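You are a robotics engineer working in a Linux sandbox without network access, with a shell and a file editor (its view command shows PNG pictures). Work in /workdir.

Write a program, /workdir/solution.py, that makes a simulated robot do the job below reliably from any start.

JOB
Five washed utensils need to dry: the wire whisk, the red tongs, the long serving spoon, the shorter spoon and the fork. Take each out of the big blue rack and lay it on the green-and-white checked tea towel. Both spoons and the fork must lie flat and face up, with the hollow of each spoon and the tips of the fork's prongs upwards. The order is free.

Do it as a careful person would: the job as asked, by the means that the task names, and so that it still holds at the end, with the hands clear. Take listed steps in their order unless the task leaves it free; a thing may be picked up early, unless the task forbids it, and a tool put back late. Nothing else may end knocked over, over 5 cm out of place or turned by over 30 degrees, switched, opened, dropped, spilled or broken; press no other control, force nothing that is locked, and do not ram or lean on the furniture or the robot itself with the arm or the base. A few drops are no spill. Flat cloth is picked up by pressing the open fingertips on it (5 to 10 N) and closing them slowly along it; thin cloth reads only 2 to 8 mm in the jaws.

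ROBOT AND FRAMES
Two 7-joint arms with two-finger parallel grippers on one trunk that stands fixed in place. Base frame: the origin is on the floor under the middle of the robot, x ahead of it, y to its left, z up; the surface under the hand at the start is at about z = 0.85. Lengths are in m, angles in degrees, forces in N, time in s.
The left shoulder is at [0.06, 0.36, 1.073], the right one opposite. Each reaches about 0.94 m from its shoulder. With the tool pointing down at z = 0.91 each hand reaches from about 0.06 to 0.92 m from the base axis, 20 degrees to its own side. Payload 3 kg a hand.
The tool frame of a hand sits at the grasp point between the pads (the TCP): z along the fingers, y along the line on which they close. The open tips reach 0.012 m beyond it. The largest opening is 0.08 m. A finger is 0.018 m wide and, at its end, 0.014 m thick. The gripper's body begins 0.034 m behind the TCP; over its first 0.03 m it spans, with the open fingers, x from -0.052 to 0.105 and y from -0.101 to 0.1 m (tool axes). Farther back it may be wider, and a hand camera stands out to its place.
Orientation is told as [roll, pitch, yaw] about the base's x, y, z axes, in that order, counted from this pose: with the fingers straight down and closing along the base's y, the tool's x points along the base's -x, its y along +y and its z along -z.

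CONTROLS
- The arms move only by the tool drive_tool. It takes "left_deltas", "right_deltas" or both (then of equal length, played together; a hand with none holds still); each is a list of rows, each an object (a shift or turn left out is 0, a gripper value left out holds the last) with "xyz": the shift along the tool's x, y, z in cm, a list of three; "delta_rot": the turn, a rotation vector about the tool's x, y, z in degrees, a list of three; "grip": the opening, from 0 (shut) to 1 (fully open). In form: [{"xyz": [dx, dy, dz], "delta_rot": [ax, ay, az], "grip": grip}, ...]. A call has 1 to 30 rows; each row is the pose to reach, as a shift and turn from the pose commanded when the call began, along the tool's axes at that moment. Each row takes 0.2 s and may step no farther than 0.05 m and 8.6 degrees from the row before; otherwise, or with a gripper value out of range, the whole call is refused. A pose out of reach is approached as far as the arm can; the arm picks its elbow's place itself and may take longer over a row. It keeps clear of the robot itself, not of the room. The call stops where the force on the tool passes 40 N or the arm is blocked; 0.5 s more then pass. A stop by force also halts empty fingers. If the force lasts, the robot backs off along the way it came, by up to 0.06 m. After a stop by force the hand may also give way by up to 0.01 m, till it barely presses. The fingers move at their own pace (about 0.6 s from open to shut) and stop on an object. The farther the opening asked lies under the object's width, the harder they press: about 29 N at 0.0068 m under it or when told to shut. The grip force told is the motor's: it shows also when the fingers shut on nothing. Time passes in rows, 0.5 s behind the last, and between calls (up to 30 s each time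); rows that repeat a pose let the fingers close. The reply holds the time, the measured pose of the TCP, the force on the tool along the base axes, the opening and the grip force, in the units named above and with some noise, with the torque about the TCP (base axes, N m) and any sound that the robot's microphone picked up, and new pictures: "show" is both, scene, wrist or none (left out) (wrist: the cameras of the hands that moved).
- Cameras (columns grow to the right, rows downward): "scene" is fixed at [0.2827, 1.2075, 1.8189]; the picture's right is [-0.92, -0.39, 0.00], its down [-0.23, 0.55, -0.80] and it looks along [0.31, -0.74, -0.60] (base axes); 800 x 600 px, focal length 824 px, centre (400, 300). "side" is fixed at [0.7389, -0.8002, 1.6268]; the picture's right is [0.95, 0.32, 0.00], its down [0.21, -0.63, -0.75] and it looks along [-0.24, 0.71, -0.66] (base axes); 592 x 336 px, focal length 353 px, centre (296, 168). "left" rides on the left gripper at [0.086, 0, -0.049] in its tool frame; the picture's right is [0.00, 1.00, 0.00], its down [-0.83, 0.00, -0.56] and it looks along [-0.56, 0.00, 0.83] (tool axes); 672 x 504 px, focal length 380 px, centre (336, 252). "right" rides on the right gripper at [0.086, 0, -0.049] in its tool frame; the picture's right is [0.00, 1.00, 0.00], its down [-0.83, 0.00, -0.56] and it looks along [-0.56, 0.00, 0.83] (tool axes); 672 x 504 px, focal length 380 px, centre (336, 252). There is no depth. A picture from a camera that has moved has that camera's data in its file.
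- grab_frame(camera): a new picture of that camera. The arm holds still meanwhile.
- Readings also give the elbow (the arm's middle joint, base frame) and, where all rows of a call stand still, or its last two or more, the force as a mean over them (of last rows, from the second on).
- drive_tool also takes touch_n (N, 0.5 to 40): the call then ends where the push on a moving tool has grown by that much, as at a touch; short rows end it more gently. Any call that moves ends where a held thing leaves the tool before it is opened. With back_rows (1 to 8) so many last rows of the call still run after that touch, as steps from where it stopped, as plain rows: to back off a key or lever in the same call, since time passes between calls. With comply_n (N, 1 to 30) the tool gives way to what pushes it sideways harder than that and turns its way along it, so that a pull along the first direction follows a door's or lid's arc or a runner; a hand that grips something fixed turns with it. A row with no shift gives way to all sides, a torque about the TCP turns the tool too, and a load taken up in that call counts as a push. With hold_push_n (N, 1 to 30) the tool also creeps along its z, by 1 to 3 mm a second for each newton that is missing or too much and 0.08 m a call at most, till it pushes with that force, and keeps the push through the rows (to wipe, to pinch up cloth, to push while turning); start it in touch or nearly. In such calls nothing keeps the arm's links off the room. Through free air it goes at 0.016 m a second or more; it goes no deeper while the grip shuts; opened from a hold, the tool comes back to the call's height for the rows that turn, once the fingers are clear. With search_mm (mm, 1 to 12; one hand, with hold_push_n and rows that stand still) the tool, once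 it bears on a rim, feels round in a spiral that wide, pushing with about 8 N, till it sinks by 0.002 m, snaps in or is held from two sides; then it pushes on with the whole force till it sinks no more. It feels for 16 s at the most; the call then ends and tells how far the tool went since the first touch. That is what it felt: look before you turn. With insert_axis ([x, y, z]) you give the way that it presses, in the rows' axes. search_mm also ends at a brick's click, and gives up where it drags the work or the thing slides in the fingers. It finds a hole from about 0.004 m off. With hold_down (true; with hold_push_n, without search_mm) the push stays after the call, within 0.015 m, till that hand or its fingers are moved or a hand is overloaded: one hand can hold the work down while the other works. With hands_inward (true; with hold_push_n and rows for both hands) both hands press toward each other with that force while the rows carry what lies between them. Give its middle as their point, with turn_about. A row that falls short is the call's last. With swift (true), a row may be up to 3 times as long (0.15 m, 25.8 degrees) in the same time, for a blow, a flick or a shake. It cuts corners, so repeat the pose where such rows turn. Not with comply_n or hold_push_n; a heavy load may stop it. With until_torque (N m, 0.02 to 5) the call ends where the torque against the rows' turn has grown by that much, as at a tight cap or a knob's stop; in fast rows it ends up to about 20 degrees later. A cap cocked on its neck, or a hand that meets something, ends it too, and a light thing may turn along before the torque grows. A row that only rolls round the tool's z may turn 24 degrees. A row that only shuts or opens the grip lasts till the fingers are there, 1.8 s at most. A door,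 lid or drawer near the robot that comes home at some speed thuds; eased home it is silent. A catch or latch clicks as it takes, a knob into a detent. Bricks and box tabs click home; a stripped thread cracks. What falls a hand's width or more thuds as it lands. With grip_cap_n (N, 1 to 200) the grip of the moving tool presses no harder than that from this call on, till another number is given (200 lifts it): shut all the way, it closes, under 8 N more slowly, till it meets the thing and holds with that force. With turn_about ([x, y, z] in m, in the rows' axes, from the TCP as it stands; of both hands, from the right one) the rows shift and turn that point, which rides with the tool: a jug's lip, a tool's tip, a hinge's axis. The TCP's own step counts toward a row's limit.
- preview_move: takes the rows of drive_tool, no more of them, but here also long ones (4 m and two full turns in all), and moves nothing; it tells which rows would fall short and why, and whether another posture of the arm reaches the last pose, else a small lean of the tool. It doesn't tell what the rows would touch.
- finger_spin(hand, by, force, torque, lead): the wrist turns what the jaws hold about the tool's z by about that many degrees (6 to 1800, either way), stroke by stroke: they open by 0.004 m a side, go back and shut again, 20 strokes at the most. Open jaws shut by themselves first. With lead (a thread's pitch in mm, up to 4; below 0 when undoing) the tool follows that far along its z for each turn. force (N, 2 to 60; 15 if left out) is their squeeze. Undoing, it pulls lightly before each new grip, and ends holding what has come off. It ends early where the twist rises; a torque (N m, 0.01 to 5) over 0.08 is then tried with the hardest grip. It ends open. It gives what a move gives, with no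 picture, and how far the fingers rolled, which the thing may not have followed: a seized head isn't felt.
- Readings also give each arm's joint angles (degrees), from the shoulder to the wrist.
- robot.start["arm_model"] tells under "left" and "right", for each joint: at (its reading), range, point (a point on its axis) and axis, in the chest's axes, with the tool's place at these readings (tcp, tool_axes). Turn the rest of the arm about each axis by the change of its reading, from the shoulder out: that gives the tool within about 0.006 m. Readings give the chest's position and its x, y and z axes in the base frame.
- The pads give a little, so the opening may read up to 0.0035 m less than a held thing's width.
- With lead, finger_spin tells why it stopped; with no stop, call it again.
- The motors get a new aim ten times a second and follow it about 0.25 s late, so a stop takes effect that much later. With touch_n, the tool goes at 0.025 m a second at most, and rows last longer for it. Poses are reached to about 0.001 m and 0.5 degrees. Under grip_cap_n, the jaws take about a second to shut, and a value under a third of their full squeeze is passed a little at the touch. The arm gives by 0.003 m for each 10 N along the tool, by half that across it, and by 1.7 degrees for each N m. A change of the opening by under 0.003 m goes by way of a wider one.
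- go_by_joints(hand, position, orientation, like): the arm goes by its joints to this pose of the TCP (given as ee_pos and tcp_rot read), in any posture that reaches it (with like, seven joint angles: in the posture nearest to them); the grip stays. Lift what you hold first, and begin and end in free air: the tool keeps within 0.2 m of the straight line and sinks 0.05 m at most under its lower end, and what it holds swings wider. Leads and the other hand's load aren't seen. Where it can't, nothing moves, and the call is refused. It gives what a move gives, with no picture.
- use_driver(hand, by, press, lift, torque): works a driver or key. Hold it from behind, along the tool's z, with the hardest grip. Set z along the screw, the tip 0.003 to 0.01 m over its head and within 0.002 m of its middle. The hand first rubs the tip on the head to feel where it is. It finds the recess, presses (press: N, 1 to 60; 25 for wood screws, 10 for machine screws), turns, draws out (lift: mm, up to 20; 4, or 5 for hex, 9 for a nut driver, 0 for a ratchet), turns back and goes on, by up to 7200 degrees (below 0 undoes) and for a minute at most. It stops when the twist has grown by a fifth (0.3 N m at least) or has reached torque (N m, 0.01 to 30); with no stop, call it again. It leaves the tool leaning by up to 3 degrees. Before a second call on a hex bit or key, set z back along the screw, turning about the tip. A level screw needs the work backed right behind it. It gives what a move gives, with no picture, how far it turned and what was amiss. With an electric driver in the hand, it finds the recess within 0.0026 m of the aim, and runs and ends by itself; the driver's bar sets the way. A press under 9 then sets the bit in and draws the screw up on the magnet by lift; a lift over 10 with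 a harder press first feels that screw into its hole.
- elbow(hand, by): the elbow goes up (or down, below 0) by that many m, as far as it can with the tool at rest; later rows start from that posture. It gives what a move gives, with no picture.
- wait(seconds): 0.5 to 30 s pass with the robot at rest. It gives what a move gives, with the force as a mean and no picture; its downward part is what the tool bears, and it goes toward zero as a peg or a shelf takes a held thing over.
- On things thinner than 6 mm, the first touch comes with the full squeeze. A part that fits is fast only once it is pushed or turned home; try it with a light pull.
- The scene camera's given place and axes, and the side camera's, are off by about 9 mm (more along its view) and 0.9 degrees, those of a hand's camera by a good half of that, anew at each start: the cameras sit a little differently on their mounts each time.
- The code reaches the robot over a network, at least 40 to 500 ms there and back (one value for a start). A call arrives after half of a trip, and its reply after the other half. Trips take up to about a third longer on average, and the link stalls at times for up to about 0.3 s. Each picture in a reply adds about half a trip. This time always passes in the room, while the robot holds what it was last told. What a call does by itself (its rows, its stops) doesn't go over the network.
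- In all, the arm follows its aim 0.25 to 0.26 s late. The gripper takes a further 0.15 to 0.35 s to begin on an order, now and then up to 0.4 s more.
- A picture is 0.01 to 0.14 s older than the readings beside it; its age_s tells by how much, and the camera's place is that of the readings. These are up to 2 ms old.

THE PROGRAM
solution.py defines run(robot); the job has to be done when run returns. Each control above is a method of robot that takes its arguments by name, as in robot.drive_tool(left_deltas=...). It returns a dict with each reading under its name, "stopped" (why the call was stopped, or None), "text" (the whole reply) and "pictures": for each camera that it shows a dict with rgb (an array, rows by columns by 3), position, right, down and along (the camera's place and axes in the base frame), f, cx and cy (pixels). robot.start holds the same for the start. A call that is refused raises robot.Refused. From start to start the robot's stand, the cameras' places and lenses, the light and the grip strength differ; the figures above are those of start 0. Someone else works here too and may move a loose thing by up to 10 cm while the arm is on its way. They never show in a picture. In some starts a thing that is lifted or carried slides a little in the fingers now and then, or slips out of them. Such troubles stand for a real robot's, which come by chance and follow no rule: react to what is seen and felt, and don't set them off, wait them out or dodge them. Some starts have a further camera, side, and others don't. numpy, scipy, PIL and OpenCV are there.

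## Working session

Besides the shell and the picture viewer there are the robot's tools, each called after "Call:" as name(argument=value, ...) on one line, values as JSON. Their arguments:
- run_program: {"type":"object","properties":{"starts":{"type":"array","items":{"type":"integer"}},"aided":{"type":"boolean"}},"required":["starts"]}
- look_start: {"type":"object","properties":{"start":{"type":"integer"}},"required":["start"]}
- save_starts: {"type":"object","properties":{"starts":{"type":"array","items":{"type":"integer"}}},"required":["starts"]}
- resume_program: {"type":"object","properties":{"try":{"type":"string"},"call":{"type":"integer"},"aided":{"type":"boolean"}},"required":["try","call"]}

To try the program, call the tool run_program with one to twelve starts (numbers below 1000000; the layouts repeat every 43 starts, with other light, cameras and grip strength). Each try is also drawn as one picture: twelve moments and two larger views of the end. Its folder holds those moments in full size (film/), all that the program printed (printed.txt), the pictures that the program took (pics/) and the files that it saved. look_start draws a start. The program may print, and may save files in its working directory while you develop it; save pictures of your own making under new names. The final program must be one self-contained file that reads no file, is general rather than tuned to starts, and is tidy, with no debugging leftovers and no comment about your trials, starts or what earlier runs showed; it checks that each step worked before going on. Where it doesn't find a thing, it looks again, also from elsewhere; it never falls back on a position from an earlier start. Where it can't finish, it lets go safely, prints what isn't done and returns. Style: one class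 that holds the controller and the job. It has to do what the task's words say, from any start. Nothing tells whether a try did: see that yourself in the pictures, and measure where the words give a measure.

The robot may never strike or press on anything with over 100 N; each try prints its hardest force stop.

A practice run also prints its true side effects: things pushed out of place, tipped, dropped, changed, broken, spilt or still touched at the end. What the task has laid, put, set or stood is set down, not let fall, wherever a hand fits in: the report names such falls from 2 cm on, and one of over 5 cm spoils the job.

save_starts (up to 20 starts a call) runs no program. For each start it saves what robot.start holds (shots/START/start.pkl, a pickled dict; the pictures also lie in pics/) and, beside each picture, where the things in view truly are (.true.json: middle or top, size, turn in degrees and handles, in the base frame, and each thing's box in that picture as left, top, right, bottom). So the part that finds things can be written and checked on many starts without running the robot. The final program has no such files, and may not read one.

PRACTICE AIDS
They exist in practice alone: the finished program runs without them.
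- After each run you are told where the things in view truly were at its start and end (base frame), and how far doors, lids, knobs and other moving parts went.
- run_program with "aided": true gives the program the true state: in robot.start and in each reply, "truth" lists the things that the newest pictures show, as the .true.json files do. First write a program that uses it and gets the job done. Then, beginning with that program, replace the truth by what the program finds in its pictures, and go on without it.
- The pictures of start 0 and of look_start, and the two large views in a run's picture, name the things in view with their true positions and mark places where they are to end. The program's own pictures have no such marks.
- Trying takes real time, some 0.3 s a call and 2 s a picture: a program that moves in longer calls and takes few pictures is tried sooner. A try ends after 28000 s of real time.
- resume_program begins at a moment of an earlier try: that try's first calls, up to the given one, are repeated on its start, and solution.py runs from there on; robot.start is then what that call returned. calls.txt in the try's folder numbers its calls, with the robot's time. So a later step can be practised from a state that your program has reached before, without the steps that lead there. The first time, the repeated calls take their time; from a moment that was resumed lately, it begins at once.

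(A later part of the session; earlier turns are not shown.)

```bash
cd /workdir && ls dev runs | head -80 && cat dev/build.sh && wc -l dev/main.py dev/harness.py
```

```text
dev:
ba.py
base.py
build.sh
exp1.py
exp2.py
harness.py
hm.py
m_left.png
m_right.png
m_scene.png
main.py
main_old.py
main_v1.py
match.py
mont.py
pm.py
rec.py
summ.py
t1.py
t10.py
t11.py
t2.py
t3.py
t4.py
t5.py
t6.py
t7.py
t8.py
t9.py
v.png
v2.png
vis.py
z.png

runs:
004_start0
005_start2
006_start1
006_start11
006_start3
006_start4
006_start5
006_start6
006_start7
006_start8
007_start26
007_start3
008_start26
008_start3
009_start3
009_start4
010_start3
010_start4
011_start4
#!/bin/sh
cd /workdir
if [ "$1" = final ]; then cp dev/main.py solution.py; else cat dev/main.py dev/harness.py $1 > solution.py; fi
  916 dev/main.py
   66 dev/harness.py
  982 total
```

```bash
cd /workdir && sed -n 1,450p dev/main.py
```

```text
"""Takes five washed utensils out of the blue rack and lays them on the checked tea towel."""
import functools
import itertools

import cv2
import numpy as np
from scipy.optimize import least_squares
from scipy.spatial.transform import Rotation

# ---- The robot (lengths in m, angles in degrees) ----
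TOOL_DOWN = np.diag([-1.0, 1.0, -1.0])
SHOULDER = {"left": np.array([0.06, 0.36, 1.073]), "right": np.array([0.06, -0.36, 1.073])}
WRIST_REACH = 0.695
CAMERA_ON_TOOL = np.array([0.086, 0.0, -0.049])
GAZE = np.radians(22.0)  # from the tool's z to the middle of what the fingers leave in view
MAX_OPENING = 0.08
FINGERTIP = 0.012
COUNTER_Z = 0.85
TRAVEL_Z = 1.02
LEAN = 15.0  # the hand holds things at this pitch, which extends its reach and its camera's view
REST = {"left": np.array([0.35, 0.55, 1.25]), "right": np.array([0.42, -0.4, 1.2])}
MEETING = np.array([0.45, 0.0, 1.1])  # where one hand passes a thing to the other

# ---- The things ----
RED, GREEN, BLUE = range(3)
RACK_FLOOR_Z = COUNTER_Z + 0.013
RACK_RIM_Z = COUNTER_Z + 0.102
RACK_HALF_SIZE = 0.25
RACK_WALL = 0.012
CLOTH_Z = COUNTER_Z + 0.004
# A utensil's pose is (x, y, z, yaw, pitch, roll) of the point under its middle, with x towards its head.
# Its shape is made of strands of oval sections: (x, y, z, half width, half height) in mm and how solid it is there.
SHAPES = {
    "tongs": [[(-108, 9 * side, 15, 2.5, 10, 1), (31, 24 * side, 15, 2.5, 9, 1), (35, 24.5 * side, 15, 2, 8, -1),
               (72, 28 * side, 15, 2, 8, -1), (78, 29 * side, 15, 3, 10, 1), (108, 31.5 * side, 15, 3, 15, 1),
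               (129, 33 * side, 15, 2, 6, 1)] for side in (-1, 1)] + [[(-138, 0, 15, 6, 6, 1), (-120, 0, 15, 9, 12, 1)]],
    "serving spoon": [[(-134, 0, 2, 3, 1, 1), (-125, 0, 2, 8.3, 1, 1), (-100, 0, 2.5, 8, 1, 1), (-20, 0, 14, 6, 1, 1),
                       (32, 0, 21, 4.2, 1, 1), (53, 0, 19.5, 5, 1, 1), (60, 0, 19, 15, 2, 1), (72, 0, 18, 24, 3, 1),
                       (94, 0, 16, 28.5, 3, 1), (112, 0, 15, 24, 3, 1), (126, 0, 14, 14, 2, 1), (134, 0, 14, 3, 1, 1)]],
    "spoon": [[(-94, 0, 2, 3, 1, 1), (-88, 0, 2, 6, 1, 1), (-70, 0, 2, 5.7, 1, 1), (-10, 0, 12.5, 3.8, 1, 1),
               (20, 0, 17, 2.8, 1, 1), (34, 0, 16, 3.5, 1, 1), (40, 0, 15, 11, 1, 1), (50, 0, 13, 17, 2, 1),
               (64, 0, 12, 19.5, 2, 1), (78, 0, 11, 17, 2, 1), (88, 0, 11, 11, 1, 1), (94, 0, 11, 3, 1, 1)]],
    "fork": [[(-96, 0, 2, 3, 1, 1), (-90, 0, 2, 5, 1, 1), (-75, 0, 2, 4.7, 1, 1), (-20, 0, 9, 3.6, 1, 1),
              (5, 0, 11, 2.8, 1, 1), (15, 0, 11, 2.5, 1, 1), (25, 0, 9, 6.5, 1, 1), (35, 0, 7, 11, 1, 1),
              (48, 0, 3, 12, 1, 1), (52, 0, 2, 12, 1, 0.5), (62, 0, 1, 12, 1, 0.5), (80, 0, 7, 12, 1, 0.5),
              (97, 0, 20, 11, 1, 0.4)]],
    "whisk": [[(-134, 0, 11, 10, 10, 1), (-24, 0, 17, 10.5, 10.5, 1), (-16, 0, 17, 5, 5, 1), (20, 0, 20, 11, 11, 0.7),
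               (60, 0, 23, 21, 21, 0.4), (100, 0, 26, 27, 27, 0.3), (125, 0, 28, 22, 22, 0.3), (143, 0, 29, 6, 6, 0.3)]],
}
GRIP_AT = {"tongs": -0.03, "serving spoon": -0.01, "spoon": -0.005, "fork": -0.012, "whisk": -0.052}
HELD_WIDTH = {"tongs": (0.008, 0.022), "serving spoon": (0.0015, 0.017), "spoon": (0.0015, 0.012),
              "fork": (0.0015, 0.012), "whisk": (0.015, 0.025)}
NEEDS_LEVEL = {"tongs": 0.1, "serving spoon": 1.0, "spoon": 1.0, "fork": 1.0, "whisk": 0.4}
FACE_UP = ("serving spoon", "spoon", "fork")
MAX_TILT = 22.0
MAX_TRIES = 7
HANDOVER_GAP = 0.033  # along a handle, between the two hands' grips
SEEN = 0.42  # the least agreement between a shape and the pictures that counts as seeing it


def rotation(angles):
    """The tool's axes for (yaw, pitch, roll)."""
    return Rotation.from_euler("ZYX", angles, degrees=True).as_matrix() @ TOOL_DOWN


def heading(yaw):
    """The level unit vector at this yaw."""
    return np.array([np.cos(np.radians(yaw)), np.sin(np.radians(yaw)), 0.0])


def wrap(angle, low=-180.0, period=360.0):
    return (angle - low) % period + low


def azimuth(hand, position):
    return np.degrees(np.arctan2(position[1] - SHOULDER[hand][1], position[0] - SHOULDER[hand][0]))


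def wrist_yaw(hand, position, yaw):
    """The same yaw, counted as the wrist joint reaches it at this position."""
    return wrap(yaw, azimuth(hand, position) + (-135.0 if hand == "right" else -225.0))


def stretch(hand, position, angles):
    """The distance from the shoulder to the wrist that a tool pose needs."""
    axis = rotation(angles)[:, 2]
    arm = position - 0.207 * axis - SHOULDER[hand]
    return np.hypot(np.linalg.norm(np.cross(arm, axis)) - 0.088, arm @ axis)


def viewing_pose(target, eye, yaw):
    """The tool pose at which a hand camera at `eye` has `target` in the middle of its free view."""
    ray = (target - eye) / np.linalg.norm(target - eye)
    roll = np.arcsin(ray @ heading(yaw + 90) / np.cos(GAZE))
    pitch = np.arctan2(np.tan(GAZE), np.cos(roll)) - np.arctan2(ray @ heading(yaw), -ray[2])
    angles = np.array([yaw, np.degrees(pitch), np.degrees(roll)])
    return eye - rotation(angles) @ CAMERA_ON_TOOL, angles


# ---- Pictures ----
def remount(view, mount):
    """The view with its camera shifted and turned by `mount`, given in the camera's axes."""
    return dict(view, position=view["position"] + mount[:3] @ view["axes"],
                axes=Rotation.from_rotvec(mount[3:]).as_matrix() @ view["axes"])


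def project(view, points):
    local = (points - view["position"]) @ view["axes"].T
    return local[..., :2] / np.maximum(local[..., 2:], 1e-3) * view["f"] + view["centre"]


def sample(view, image, points):
    """The values of an image of this view at points in the room; NaN outside of it."""
    pixels = project(view, points).astype(np.float32)
    return cv2.remap(image, pixels, None, cv2.INTER_LINEAR, borderValue=(np.nan,) * 4)


def plane(centre, yaw, half_size, cell):
    """A level grid of points whose first index runs along `yaw`."""
    along, across = (np.arange(-round(half / cell), round(half / cell) + 1) * cell for half in half_size)
    return centre + along[:, None, None] * heading(yaw) + across[None, :, None] * heading(yaw + 90)


def make_view(picture):
    """A picture as white-balanced logarithms of its colours, with its camera's data."""
    colour = np.log(picture["rgb"].astype(np.float32) + 12.0)
    grey = colour[(np.ptp(colour, axis=2) < 0.18) & (colour[..., 1] > 4.0) & (colour[..., 1] < 5.5)]
    return {"colour": colour - (np.median(grey - grey[:, 1:2], axis=0) if len(grey) else 0.0),
            "position": np.array(picture["position"]),
            "axes": np.array([picture["right"], picture["down"], picture["along"]]),
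            "f": picture["f"], "centre": np.array([picture["cx"], picture["cy"]]) - 0.5}


def tint(colour, channel):
    """How far one colour channel exceeds both others."""
    return colour[..., channel] - np.maximum(colour[..., channel - 1], colour[..., channel - 2])


def largest_patch(mask, gap):
    """The largest region of a mask once gaps of so many cells are closed."""
    mask = cv2.morphologyEx(mask.astype(np.uint8), cv2.MORPH_OPEN, np.ones((3, 3)))
    mask = cv2.morphologyEx(np.pad(mask, gap), cv2.MORPH_CLOSE, np.ones((gap, gap)))[gap:-gap, gap:-gap]
    count, labels, stats, _ = cv2.connectedComponentsWithStats(mask)
    return labels == 1 + np.argmax(stats[1:, cv2.CC_STAT_AREA]) if count > 1 else mask > 0


def texture(view, points):
    """The local contrast of the red channel, in which the towel's stripes are darkest."""
    red = sample(view, np.ascontiguousarray(view["colour"][..., 0]), points)
    seen = np.isfinite(red)
    red = np.where(seen, red, np.nanmean(red))
    return cv2.GaussianBlur(red, (0, 0), 0.8) - cv2.GaussianBlur(red, (0, 0), 10), seen


def fit_mount(views, centre):
    """How the camera truly sits on the hand: the mount with which all rays to the towel's checks meet."""
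    mount = np.zeros(6)
    grid = plane(centre, 0.0, (0.23, 0.27), 0.001)
    for _ in range(2):
        placed = [remount(view, mount) for view in views]
        images = [np.clip(128 + 200 * texture(view, grid)[0], 0, 255).astype(np.uint8) for view in placed]
        cloth = largest_patch(tint(sample(placed[0], placed[0]["colour"], grid), GREEN) > 0.12, 41)
        corners = cv2.goodFeaturesToTrack(images[0], 400, 0.03, 7, blockSize=7,
                                          mask=cv2.erode(cloth.astype(np.uint8), np.ones((9, 9))))
        rays, good = [], []
        for view, image in zip(placed, images):
            likeness = cv2.matchTemplate(image[30:-30, 30:-30], images[0][60:-60, 60:-60], cv2.TM_CCOEFF_NORMED)
            shift = np.float32(cv2.minMaxLoc(likeness)[3]) - 30
            flow = dict(winSize=(17, 17), maxLevel=1, flags=cv2.OPTFLOW_USE_INITIAL_FLOW)
            there, found, error = cv2.calcOpticalFlowPyrLK(images[0], image, corners, corners + shift, **flow)
            back = cv2.calcOpticalFlowPyrLK(image, images[0], there, there - shift, **flow)[0]
            good.append(((found > 0) & (error < 14) & (np.linalg.norm(back - corners, axis=2) < 0.5))[:, 0])
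            ray = (grid[0, 0] + np.pad(there[:, 0, ::-1], ((0, 0), (0, 1))) * 0.001 - view["position"]) @ view["axes"].T
            rays.append(ray / np.linalg.norm(ray, axis=1, keepdims=True))
        shared = np.sum(good, axis=0) >= 3
        rays, good = np.array(rays)[:, shared], np.array(good)[:, shared]

        def misses(trial):
            moved = [remount(view, trial) for view in views]
            eyes = np.array([view["position"] for view in moved])
            ways = rays @ np.array([view["axes"] for view in moved])
            aside = (np.eye(3) - ways[..., :, None] * ways[..., None, :]) * good[..., None, None]
            spots = np.linalg.solve(aside.sum(0), np.einsum("vpij,vj->pi", aside, eyes)[..., None])[..., 0]
            return np.append(np.einsum("vpij,vpj->vpi", aside, spots - eyes[:, None])[good] / 0.0004, trial / 0.005)

        mount = least_squares(misses, mount, loss="soft_l1", f_scale=0.5, x_scale=0.005).x
    return mount


# ---- The towel and the rack ----
def outline(views, grid, channel):
    """The rectangle (middle, yaw, half sizes) round the largest green or blue patch on a 2 mm grid, or None."""
    least, gap = {GREEN: (0.05, 23), BLUE: (0.16, 9)}[channel]
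    tints = np.array([tint(sample(view, cv2.blur(view["colour"], (3, 3)), grid), channel) for view in views])
    patch = grid[largest_patch((tints > least).sum(axis=0) > 0.5 * np.isfinite(tints).sum(axis=0), gap)]
    if len(patch) * 0.002 ** 2 < 0.025:
        return None
    middle, size, yaw = cv2.minAreaRect(patch[:, :2].astype(np.float32))
    if size[0] > size[1]:
        size, yaw = size[::-1], yaw + 90
    return np.array([*middle, np.median(patch[:, 2])]), wrap(yaw, -90, 180), np.array(size) / 2 + 0.001


def relief(views, centre, yaw, half_size):
    """A 4 mm grid of points on the towel, each at the height where the views agree on its pattern."""
    grid = plane(centre, yaw, half_size, 0.001)
    heights = COUNTER_Z + np.arange(-0.004, 0.047, 0.002)
    discord = []
    for height in heights:
        grid[..., 2] = height
        contrast, seen = map(np.array, zip(*(texture(view, grid) for view in views)))
        count, contrast = seen.sum(axis=0, dtype=np.float32), seen * contrast
        energy = (contrast ** 2).sum(axis=0)
        shared, whole = (cv2.GaussianBlur(image, (0, 0), 4)[::4, ::4]
                         for image in (contrast.sum(axis=0) ** 2 - energy, (count - 1) * energy))
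        discord.append(1 - shared / (whole + 0.02) + height - heights[0])
    weight = (np.min(discord, axis=0) / discord) ** 12
    grid = grid[::4, ::4].copy()
    grid[..., 2] = cv2.medianBlur(np.float32(np.tensordot(heights, weight, 1) / weight.sum(axis=0)), 3)
    return grid


def within(rectangle, points):
    """How far points lie inside a rectangle."""
    middle, yaw, half_size = rectangle
    return (half_size - np.abs((points - middle) @ np.array([heading(yaw), heading(yaw + 90)]).T)).min(axis=-1)


def walls(rack):
    """Points on both faces of the rack's walls."""
    middle, yaw, half_size = rack
    line = np.linspace(-1, 1, 51)
    square = np.vstack([np.column_stack([line, 0 * line + side])[:, ::order] for side in (-1, 1) for order in (-1, 1)])
    axes = np.array([heading(yaw), heading(yaw + 90)])
    return np.vstack([middle + square * (half_size - inset) @ axes - [0, 0, depth]
                      for inset in (0, RACK_WALL) for depth in (0, 0.02, 0.04)])


# ---- The utensils ----
@functools.cache
def sections(name):
    """The utensil's sections at close steps, in m."""
    rows = []
    for strand in map(np.array, SHAPES[name]):
        along = np.arange(strand[0, 0], strand[-1, 0], 2.5)
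        rows.append(np.column_stack([np.interp(along, strand[:, 0], column) for column in strand.T]))
    return np.vstack(rows) * ([0.001] * 5 + [1])


def half_width(name, along):
    strand = np.array(SHAPES[name][0]) / 1000
    return np.interp(along, strand[:, 0], np.abs(strand[:, 1]) + strand[:, 3])


def frame(pose):
    return Rotation.from_euler("ZYX", pose[..., 3:], degrees=True).as_matrix()


def spine(name, pose):
    """The middles of the utensil's sections in the room."""
    return pose[:3] + sections(name)[:, :3] @ frame(pose).T


def skin(name, pose):
    """Points on the utensil's sides and top."""
    shape, middles, side = sections(name), spine(name, pose), heading(pose[3] + 90)
    return np.vstack([middles + shape[:, 3:4] * side, middles - shape[:, 3:4] * side, middles + shape[:, 4:5] * [0, 0, 1]])


def distance_to(name, pose, points):
    """How far points lie outside the utensil's outline, seen from above."""
    along, aside = ((points - pose[:3]) @ heading(pose[3] + turn) for turn in (0, 90))
    ends = sections(name)[:, 0]
    return np.maximum(np.abs(aside) - half_width(name, along), np.maximum(ends.min() - along, along - ends.max()))


def tilt(pose):
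    return np.degrees(np.arccos(frame(pose)[2, 2]))


def is_face_down(name, pose):
    return name in FACE_UP and tilt(pose) > 90


def turned_over(name, pose):
    """The pose in which the utensil would rest face down at the same place."""
    shape, pitches = sections(name), np.arange(-15.0, 15.0)
    lifts = np.max(shape[:, 2] + shape[:, 4] + np.outer(np.tan(np.radians(pitches)), shape[:, 0]), axis=1)
    return pose + [0, 0, lifts.min(), 0, pitches[np.argmin(lifts)], 180]


def features(view, name):
    """The view's colours, and how like the utensil each pixel is: red for the tongs, else colourless."""
    colour = view["colour"]
    if name == "tongs":
        alike = tint(colour, RED) / 0.3 - 0.5
    else:
        green = colour[..., 1] - (colour[..., 0] + colour[..., 2]) / 2
        alike = 1.15 - np.maximum(np.maximum(tint(colour, BLUE) / 0.3, green / 0.1), tint(colour, RED) / 0.5)
    return np.dstack([colour, np.clip(alike, 0, 1)]).astype(np.float32)


def unbroken(alike, window):
    """The likeness, much lessened where the rack's bars or the towel's stripes cross within the window."""
    alike = np.nan_to_num(alike, nan=1.0)
    return 0.25 * alike + 0.75 * cv2.morphologyEx(alike, cv2.MORPH_OPEN, np.ones(window))


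def agreement(view, image, shape, poses, band):
    """For each pose and section, how well the image shows the section's two edges and what lies between them."""
    axes = frame(poses)
    middle = poses[:, None, :3] + shape[:, :3] @ axes.transpose(0, 2, 1)
    normal = np.cross(axes[:, None, :, 0], middle - view["position"])
    normal /= np.linalg.norm(normal, axis=2, keepdims=True)
    extent = np.linalg.norm(normal @ axes[:, :, 1:] * shape[:, 3:5], axis=2, keepdims=True)
    centre = project(view, middle)
    rim = project(view, middle + normal * extent) - centre
    margin = band / np.maximum(np.linalg.norm(rim, axis=2, keepdims=True), 0.1)
    inner, outer = np.maximum(1 - margin, 0), 1 + margin
    spots = np.array([centre + share * rim for share in (-outer, -inner, 0, inner, outer)], np.float32)
    values = cv2.remap(image, spots.reshape(-1, len(shape), 2), None, cv2.INTER_LINEAR, borderValue=(np.nan,) * 4)
    values[..., 3] = unbroken(values[..., 3], (1, 13))
    values = values.reshape(5, len(poses), len(shape), 4)
    step = np.linalg.norm(values[[0, 4], ..., :3] - values[[1, 3], ..., :3], axis=3)
    contrast = values[1:4, ..., 3].mean(axis=0) - values[[0, 4], ..., 3].mean(axis=0)
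    return 0.5 * (step / (step + 0.3)).mean(axis=0) + contrast * shape[:, 5] + 0 * values[2, ..., 0]


def refine(views, name, pose, spread):
    """The pose near this one that agrees best with the views, and its agreement.

    `spread` tells how far to search: along, across and up, then in yaw, pitch and roll."""
    shape = sections(name)
    weight = np.tile(np.where(shape[:, 3] > 0.011, 1 + shape[:, 5], 1.0), len(views))
    images = [features(view, name) for view in views]
    random = np.random.default_rng(0)
    spread, axes = np.array(spread), np.array([heading(pose[3]), heading(pose[3] + 90), [0, 0, 1]])
    for band in (5, 4, 3, 2.5, 2, 2, 1.5, 1.5, 1.5, 1.5, 1.5, 1.5):
        steps = np.vstack([np.zeros(6), random.normal(size=(160, 6)) * spread])
        poses = pose + np.hstack([steps[:, :3] @ axes, steps[:, 3:]])
        marks = np.hstack([agreement(view, image, shape, poses, band) for view, image in zip(views, images)])
        scores = np.nan_to_num(marks) @ weight / (np.isfinite(marks) @ weight + 5)
        best = np.argsort(-scores)[:10]
        pose = poses[best[:4]].mean(axis=0)
        spread = 0.55 * spread + 0.45 * steps[best].std(axis=0)
    return poses[best[0]], scores[best[0]]


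def stencils(name, cell):
    """The utensil from above, as weights for the likeness and for the edges of an image."""
    shape = sections(name)
    outside = np.abs(np.arange(-22, 23) * cell - shape[:, 1:2]) - shape[:, 3:4]
    zones = np.array([outside < 0, (outside > 0.001) & (outside < 0.007), np.abs(outside) < 0.0015], np.float32)
    body, surround, rim = zones / np.maximum(zones.sum(axis=2, keepdims=True), 1)
    rows = np.abs(np.arange(-75, 76)[:, None] * cell - shape[:, 0]) / cell
    share = np.maximum(1 - rows, 0) / len(shape)
    return np.float32(share @ ((body - surround) * shape[:, 5:])), np.float32(share @ rim)


def guesses(view, name, region, count=6):
    """Rough poses at which the utensil may lie in a rectangle, from a view from above."""
    cell, centre = 0.002, region[0]
    body, rim = stencils(name, cell)
    image = features(dict(view, colour=cv2.GaussianBlur(view["colour"], (0, 0), 0.6)), name)
    peaks = []
    for yaw in range(0, 180, 3):
        grid = plane(centre + [0, 0, 0.01], yaw, np.max(region[2]) * 1.1 + np.array([0.13, 0.044]), cell)
        flat = sample(view, image, grid)
        inside = np.isfinite(flat[..., 3]) & (within(region, grid) > 0)
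        step = np.nan_to_num(np.linalg.norm(np.gradient(flat[..., :3], axis=1), axis=2))
        alike = np.where(inside, unbroken(flat[..., 3], (17, 1)), np.float32(0.3))
        for turn, way in ((0, 1), (180, -1)):
            score = (cv2.matchTemplate(alike, body[::way].copy(), cv2.TM_CCORR)
                     + 0.5 * cv2.matchTemplate(inside * step / (step + 0.15), rim[::way].copy(), cv2.TM_CCORR))
            for _ in range(3):
                row, column = np.unravel_index(np.argmax(score), score.shape)
                peaks.append((score[row, column], [*grid[row + 75, column + 22, :2], centre[2], yaw + turn, 0, 0]))
                score[max(row - 50, 0):row + 50, max(column - 8, 0):column + 8] = -1
    chosen = []
    for _, pose in sorted(peaks, reverse=True):
        if len(chosen) < count and not any(abs(wrap(pose[3] - other[3])) < 20 and distance_to(name, other, pose[:3]) < 0.015
                                           for other in chosen):
            chosen.append(np.array(pose))
    return chosen


def cheapest(costs, clash):
    """One option from each list of costs, with the least sum; clash(i, j) adds a cost to each pair of options."""
    choices, totals = np.zeros((1, 0), int), np.zeros(1)
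    for later, cost in enumerate(costs):
        sums = totals[:, None] + cost + sum(clash(earlier, later)[choices[:, earlier]] for earlier in range(later))
        kept = np.argsort(sums, axis=None)[:20000]
        choices, totals = np.column_stack([choices[kept // len(cost)], kept % len(cost)]), sums.flat[kept]
    return choices[0]


def search(views, names, region, spread, known):
    """The poses of those of these utensils that the views show in a rectangle, apart from the known ones."""
    def same(name, pose, other, other_pose):
        return np.mean(distance_to(other, other_pose, spine(name, pose)) < 0.003) > 0.45

    options = []
    for name in names:
        rough = guesses(views[0], name, region)
        fits = [refine(views, name, pose, spread) for pose in rough]
        if name in FACE_UP:
            fits += [refine(views, name, turned_over(name, pose), spread) for pose in rough]
        options.append([(pose, score) for pose, score in fits if not any(same(name, pose, *item) for item in known.items())]
                       + [(None, SEEN)])

    def clash(first, second):
        return np.array([[a is not None and b is not None
                          and (same(names[first], a, names[second], b) or same(names[second], b, names[first], a))
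                          for b, _ in options[second]] for a, _ in options[first]], float)

    choice = cheapest([np.array([-score for _, score in fits]) for fits in options], clash)
    return {name: fits[index][0] for name, fits, index in zip(names, options, choice) if fits[index][0] is not None}


# ---- Room for the hand ----
def clearance(position, angles, opening, obstacles):
    """The least distance to these points from the hand's body and, given an opening, from its jaws."""
    local = (obstacles - position) @ rotation(angles)
    boxes = [[(-0.052, -0.101, -0.2), (0.105, 0.101, -0.034)]]
    if opening is not None:
        boxes.append([(-0.009, -opening / 2 - 0.016, -0.034), (0.009, opening / 2 + 0.016, FINGERTIP)])
    return min(np.maximum(low - local, local - high).max(axis=1).min() for low, high in np.array(boxes))


def tip_depth(pitch):
    """From the TCP down to the lowest edge of the fingertips."""
    return FINGERTIP * np.cos(np.radians(pitch)) + 0.009 * np.sin(np.radians(abs(pitch)))


def hand_pose(pose, along, facing):
    """The tool pose that grips a lying utensil so far from its middle; the camera is over its head if facing > 0."""
    position = pose[:3] + along * heading(pose[3]) + [0, 0, tip_depth(LEAN) + 0.001]
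    return position, np.array([pose[3] + 90 + 90 * facing, LEAN, 0.0])


def reachable(position, angles):
    """Whether the right hand reaches this pose and the way up from it."""
    wrist = position - 0.207 * rotation(angles)[:, 2]
    return (-115 < wrist_yaw("right", wrist, angles[0]) - azimuth("right", wrist) < 205
            and all(stretch("right", np.array([*position[:2], height]), angles) < WRIST_REACH + 0.015
                    for height in (position[2], TRAVEL_Z)))


def release_opening(name):
    return 2 * half_width(name, GRIP_AT[name]) + 0.012
```

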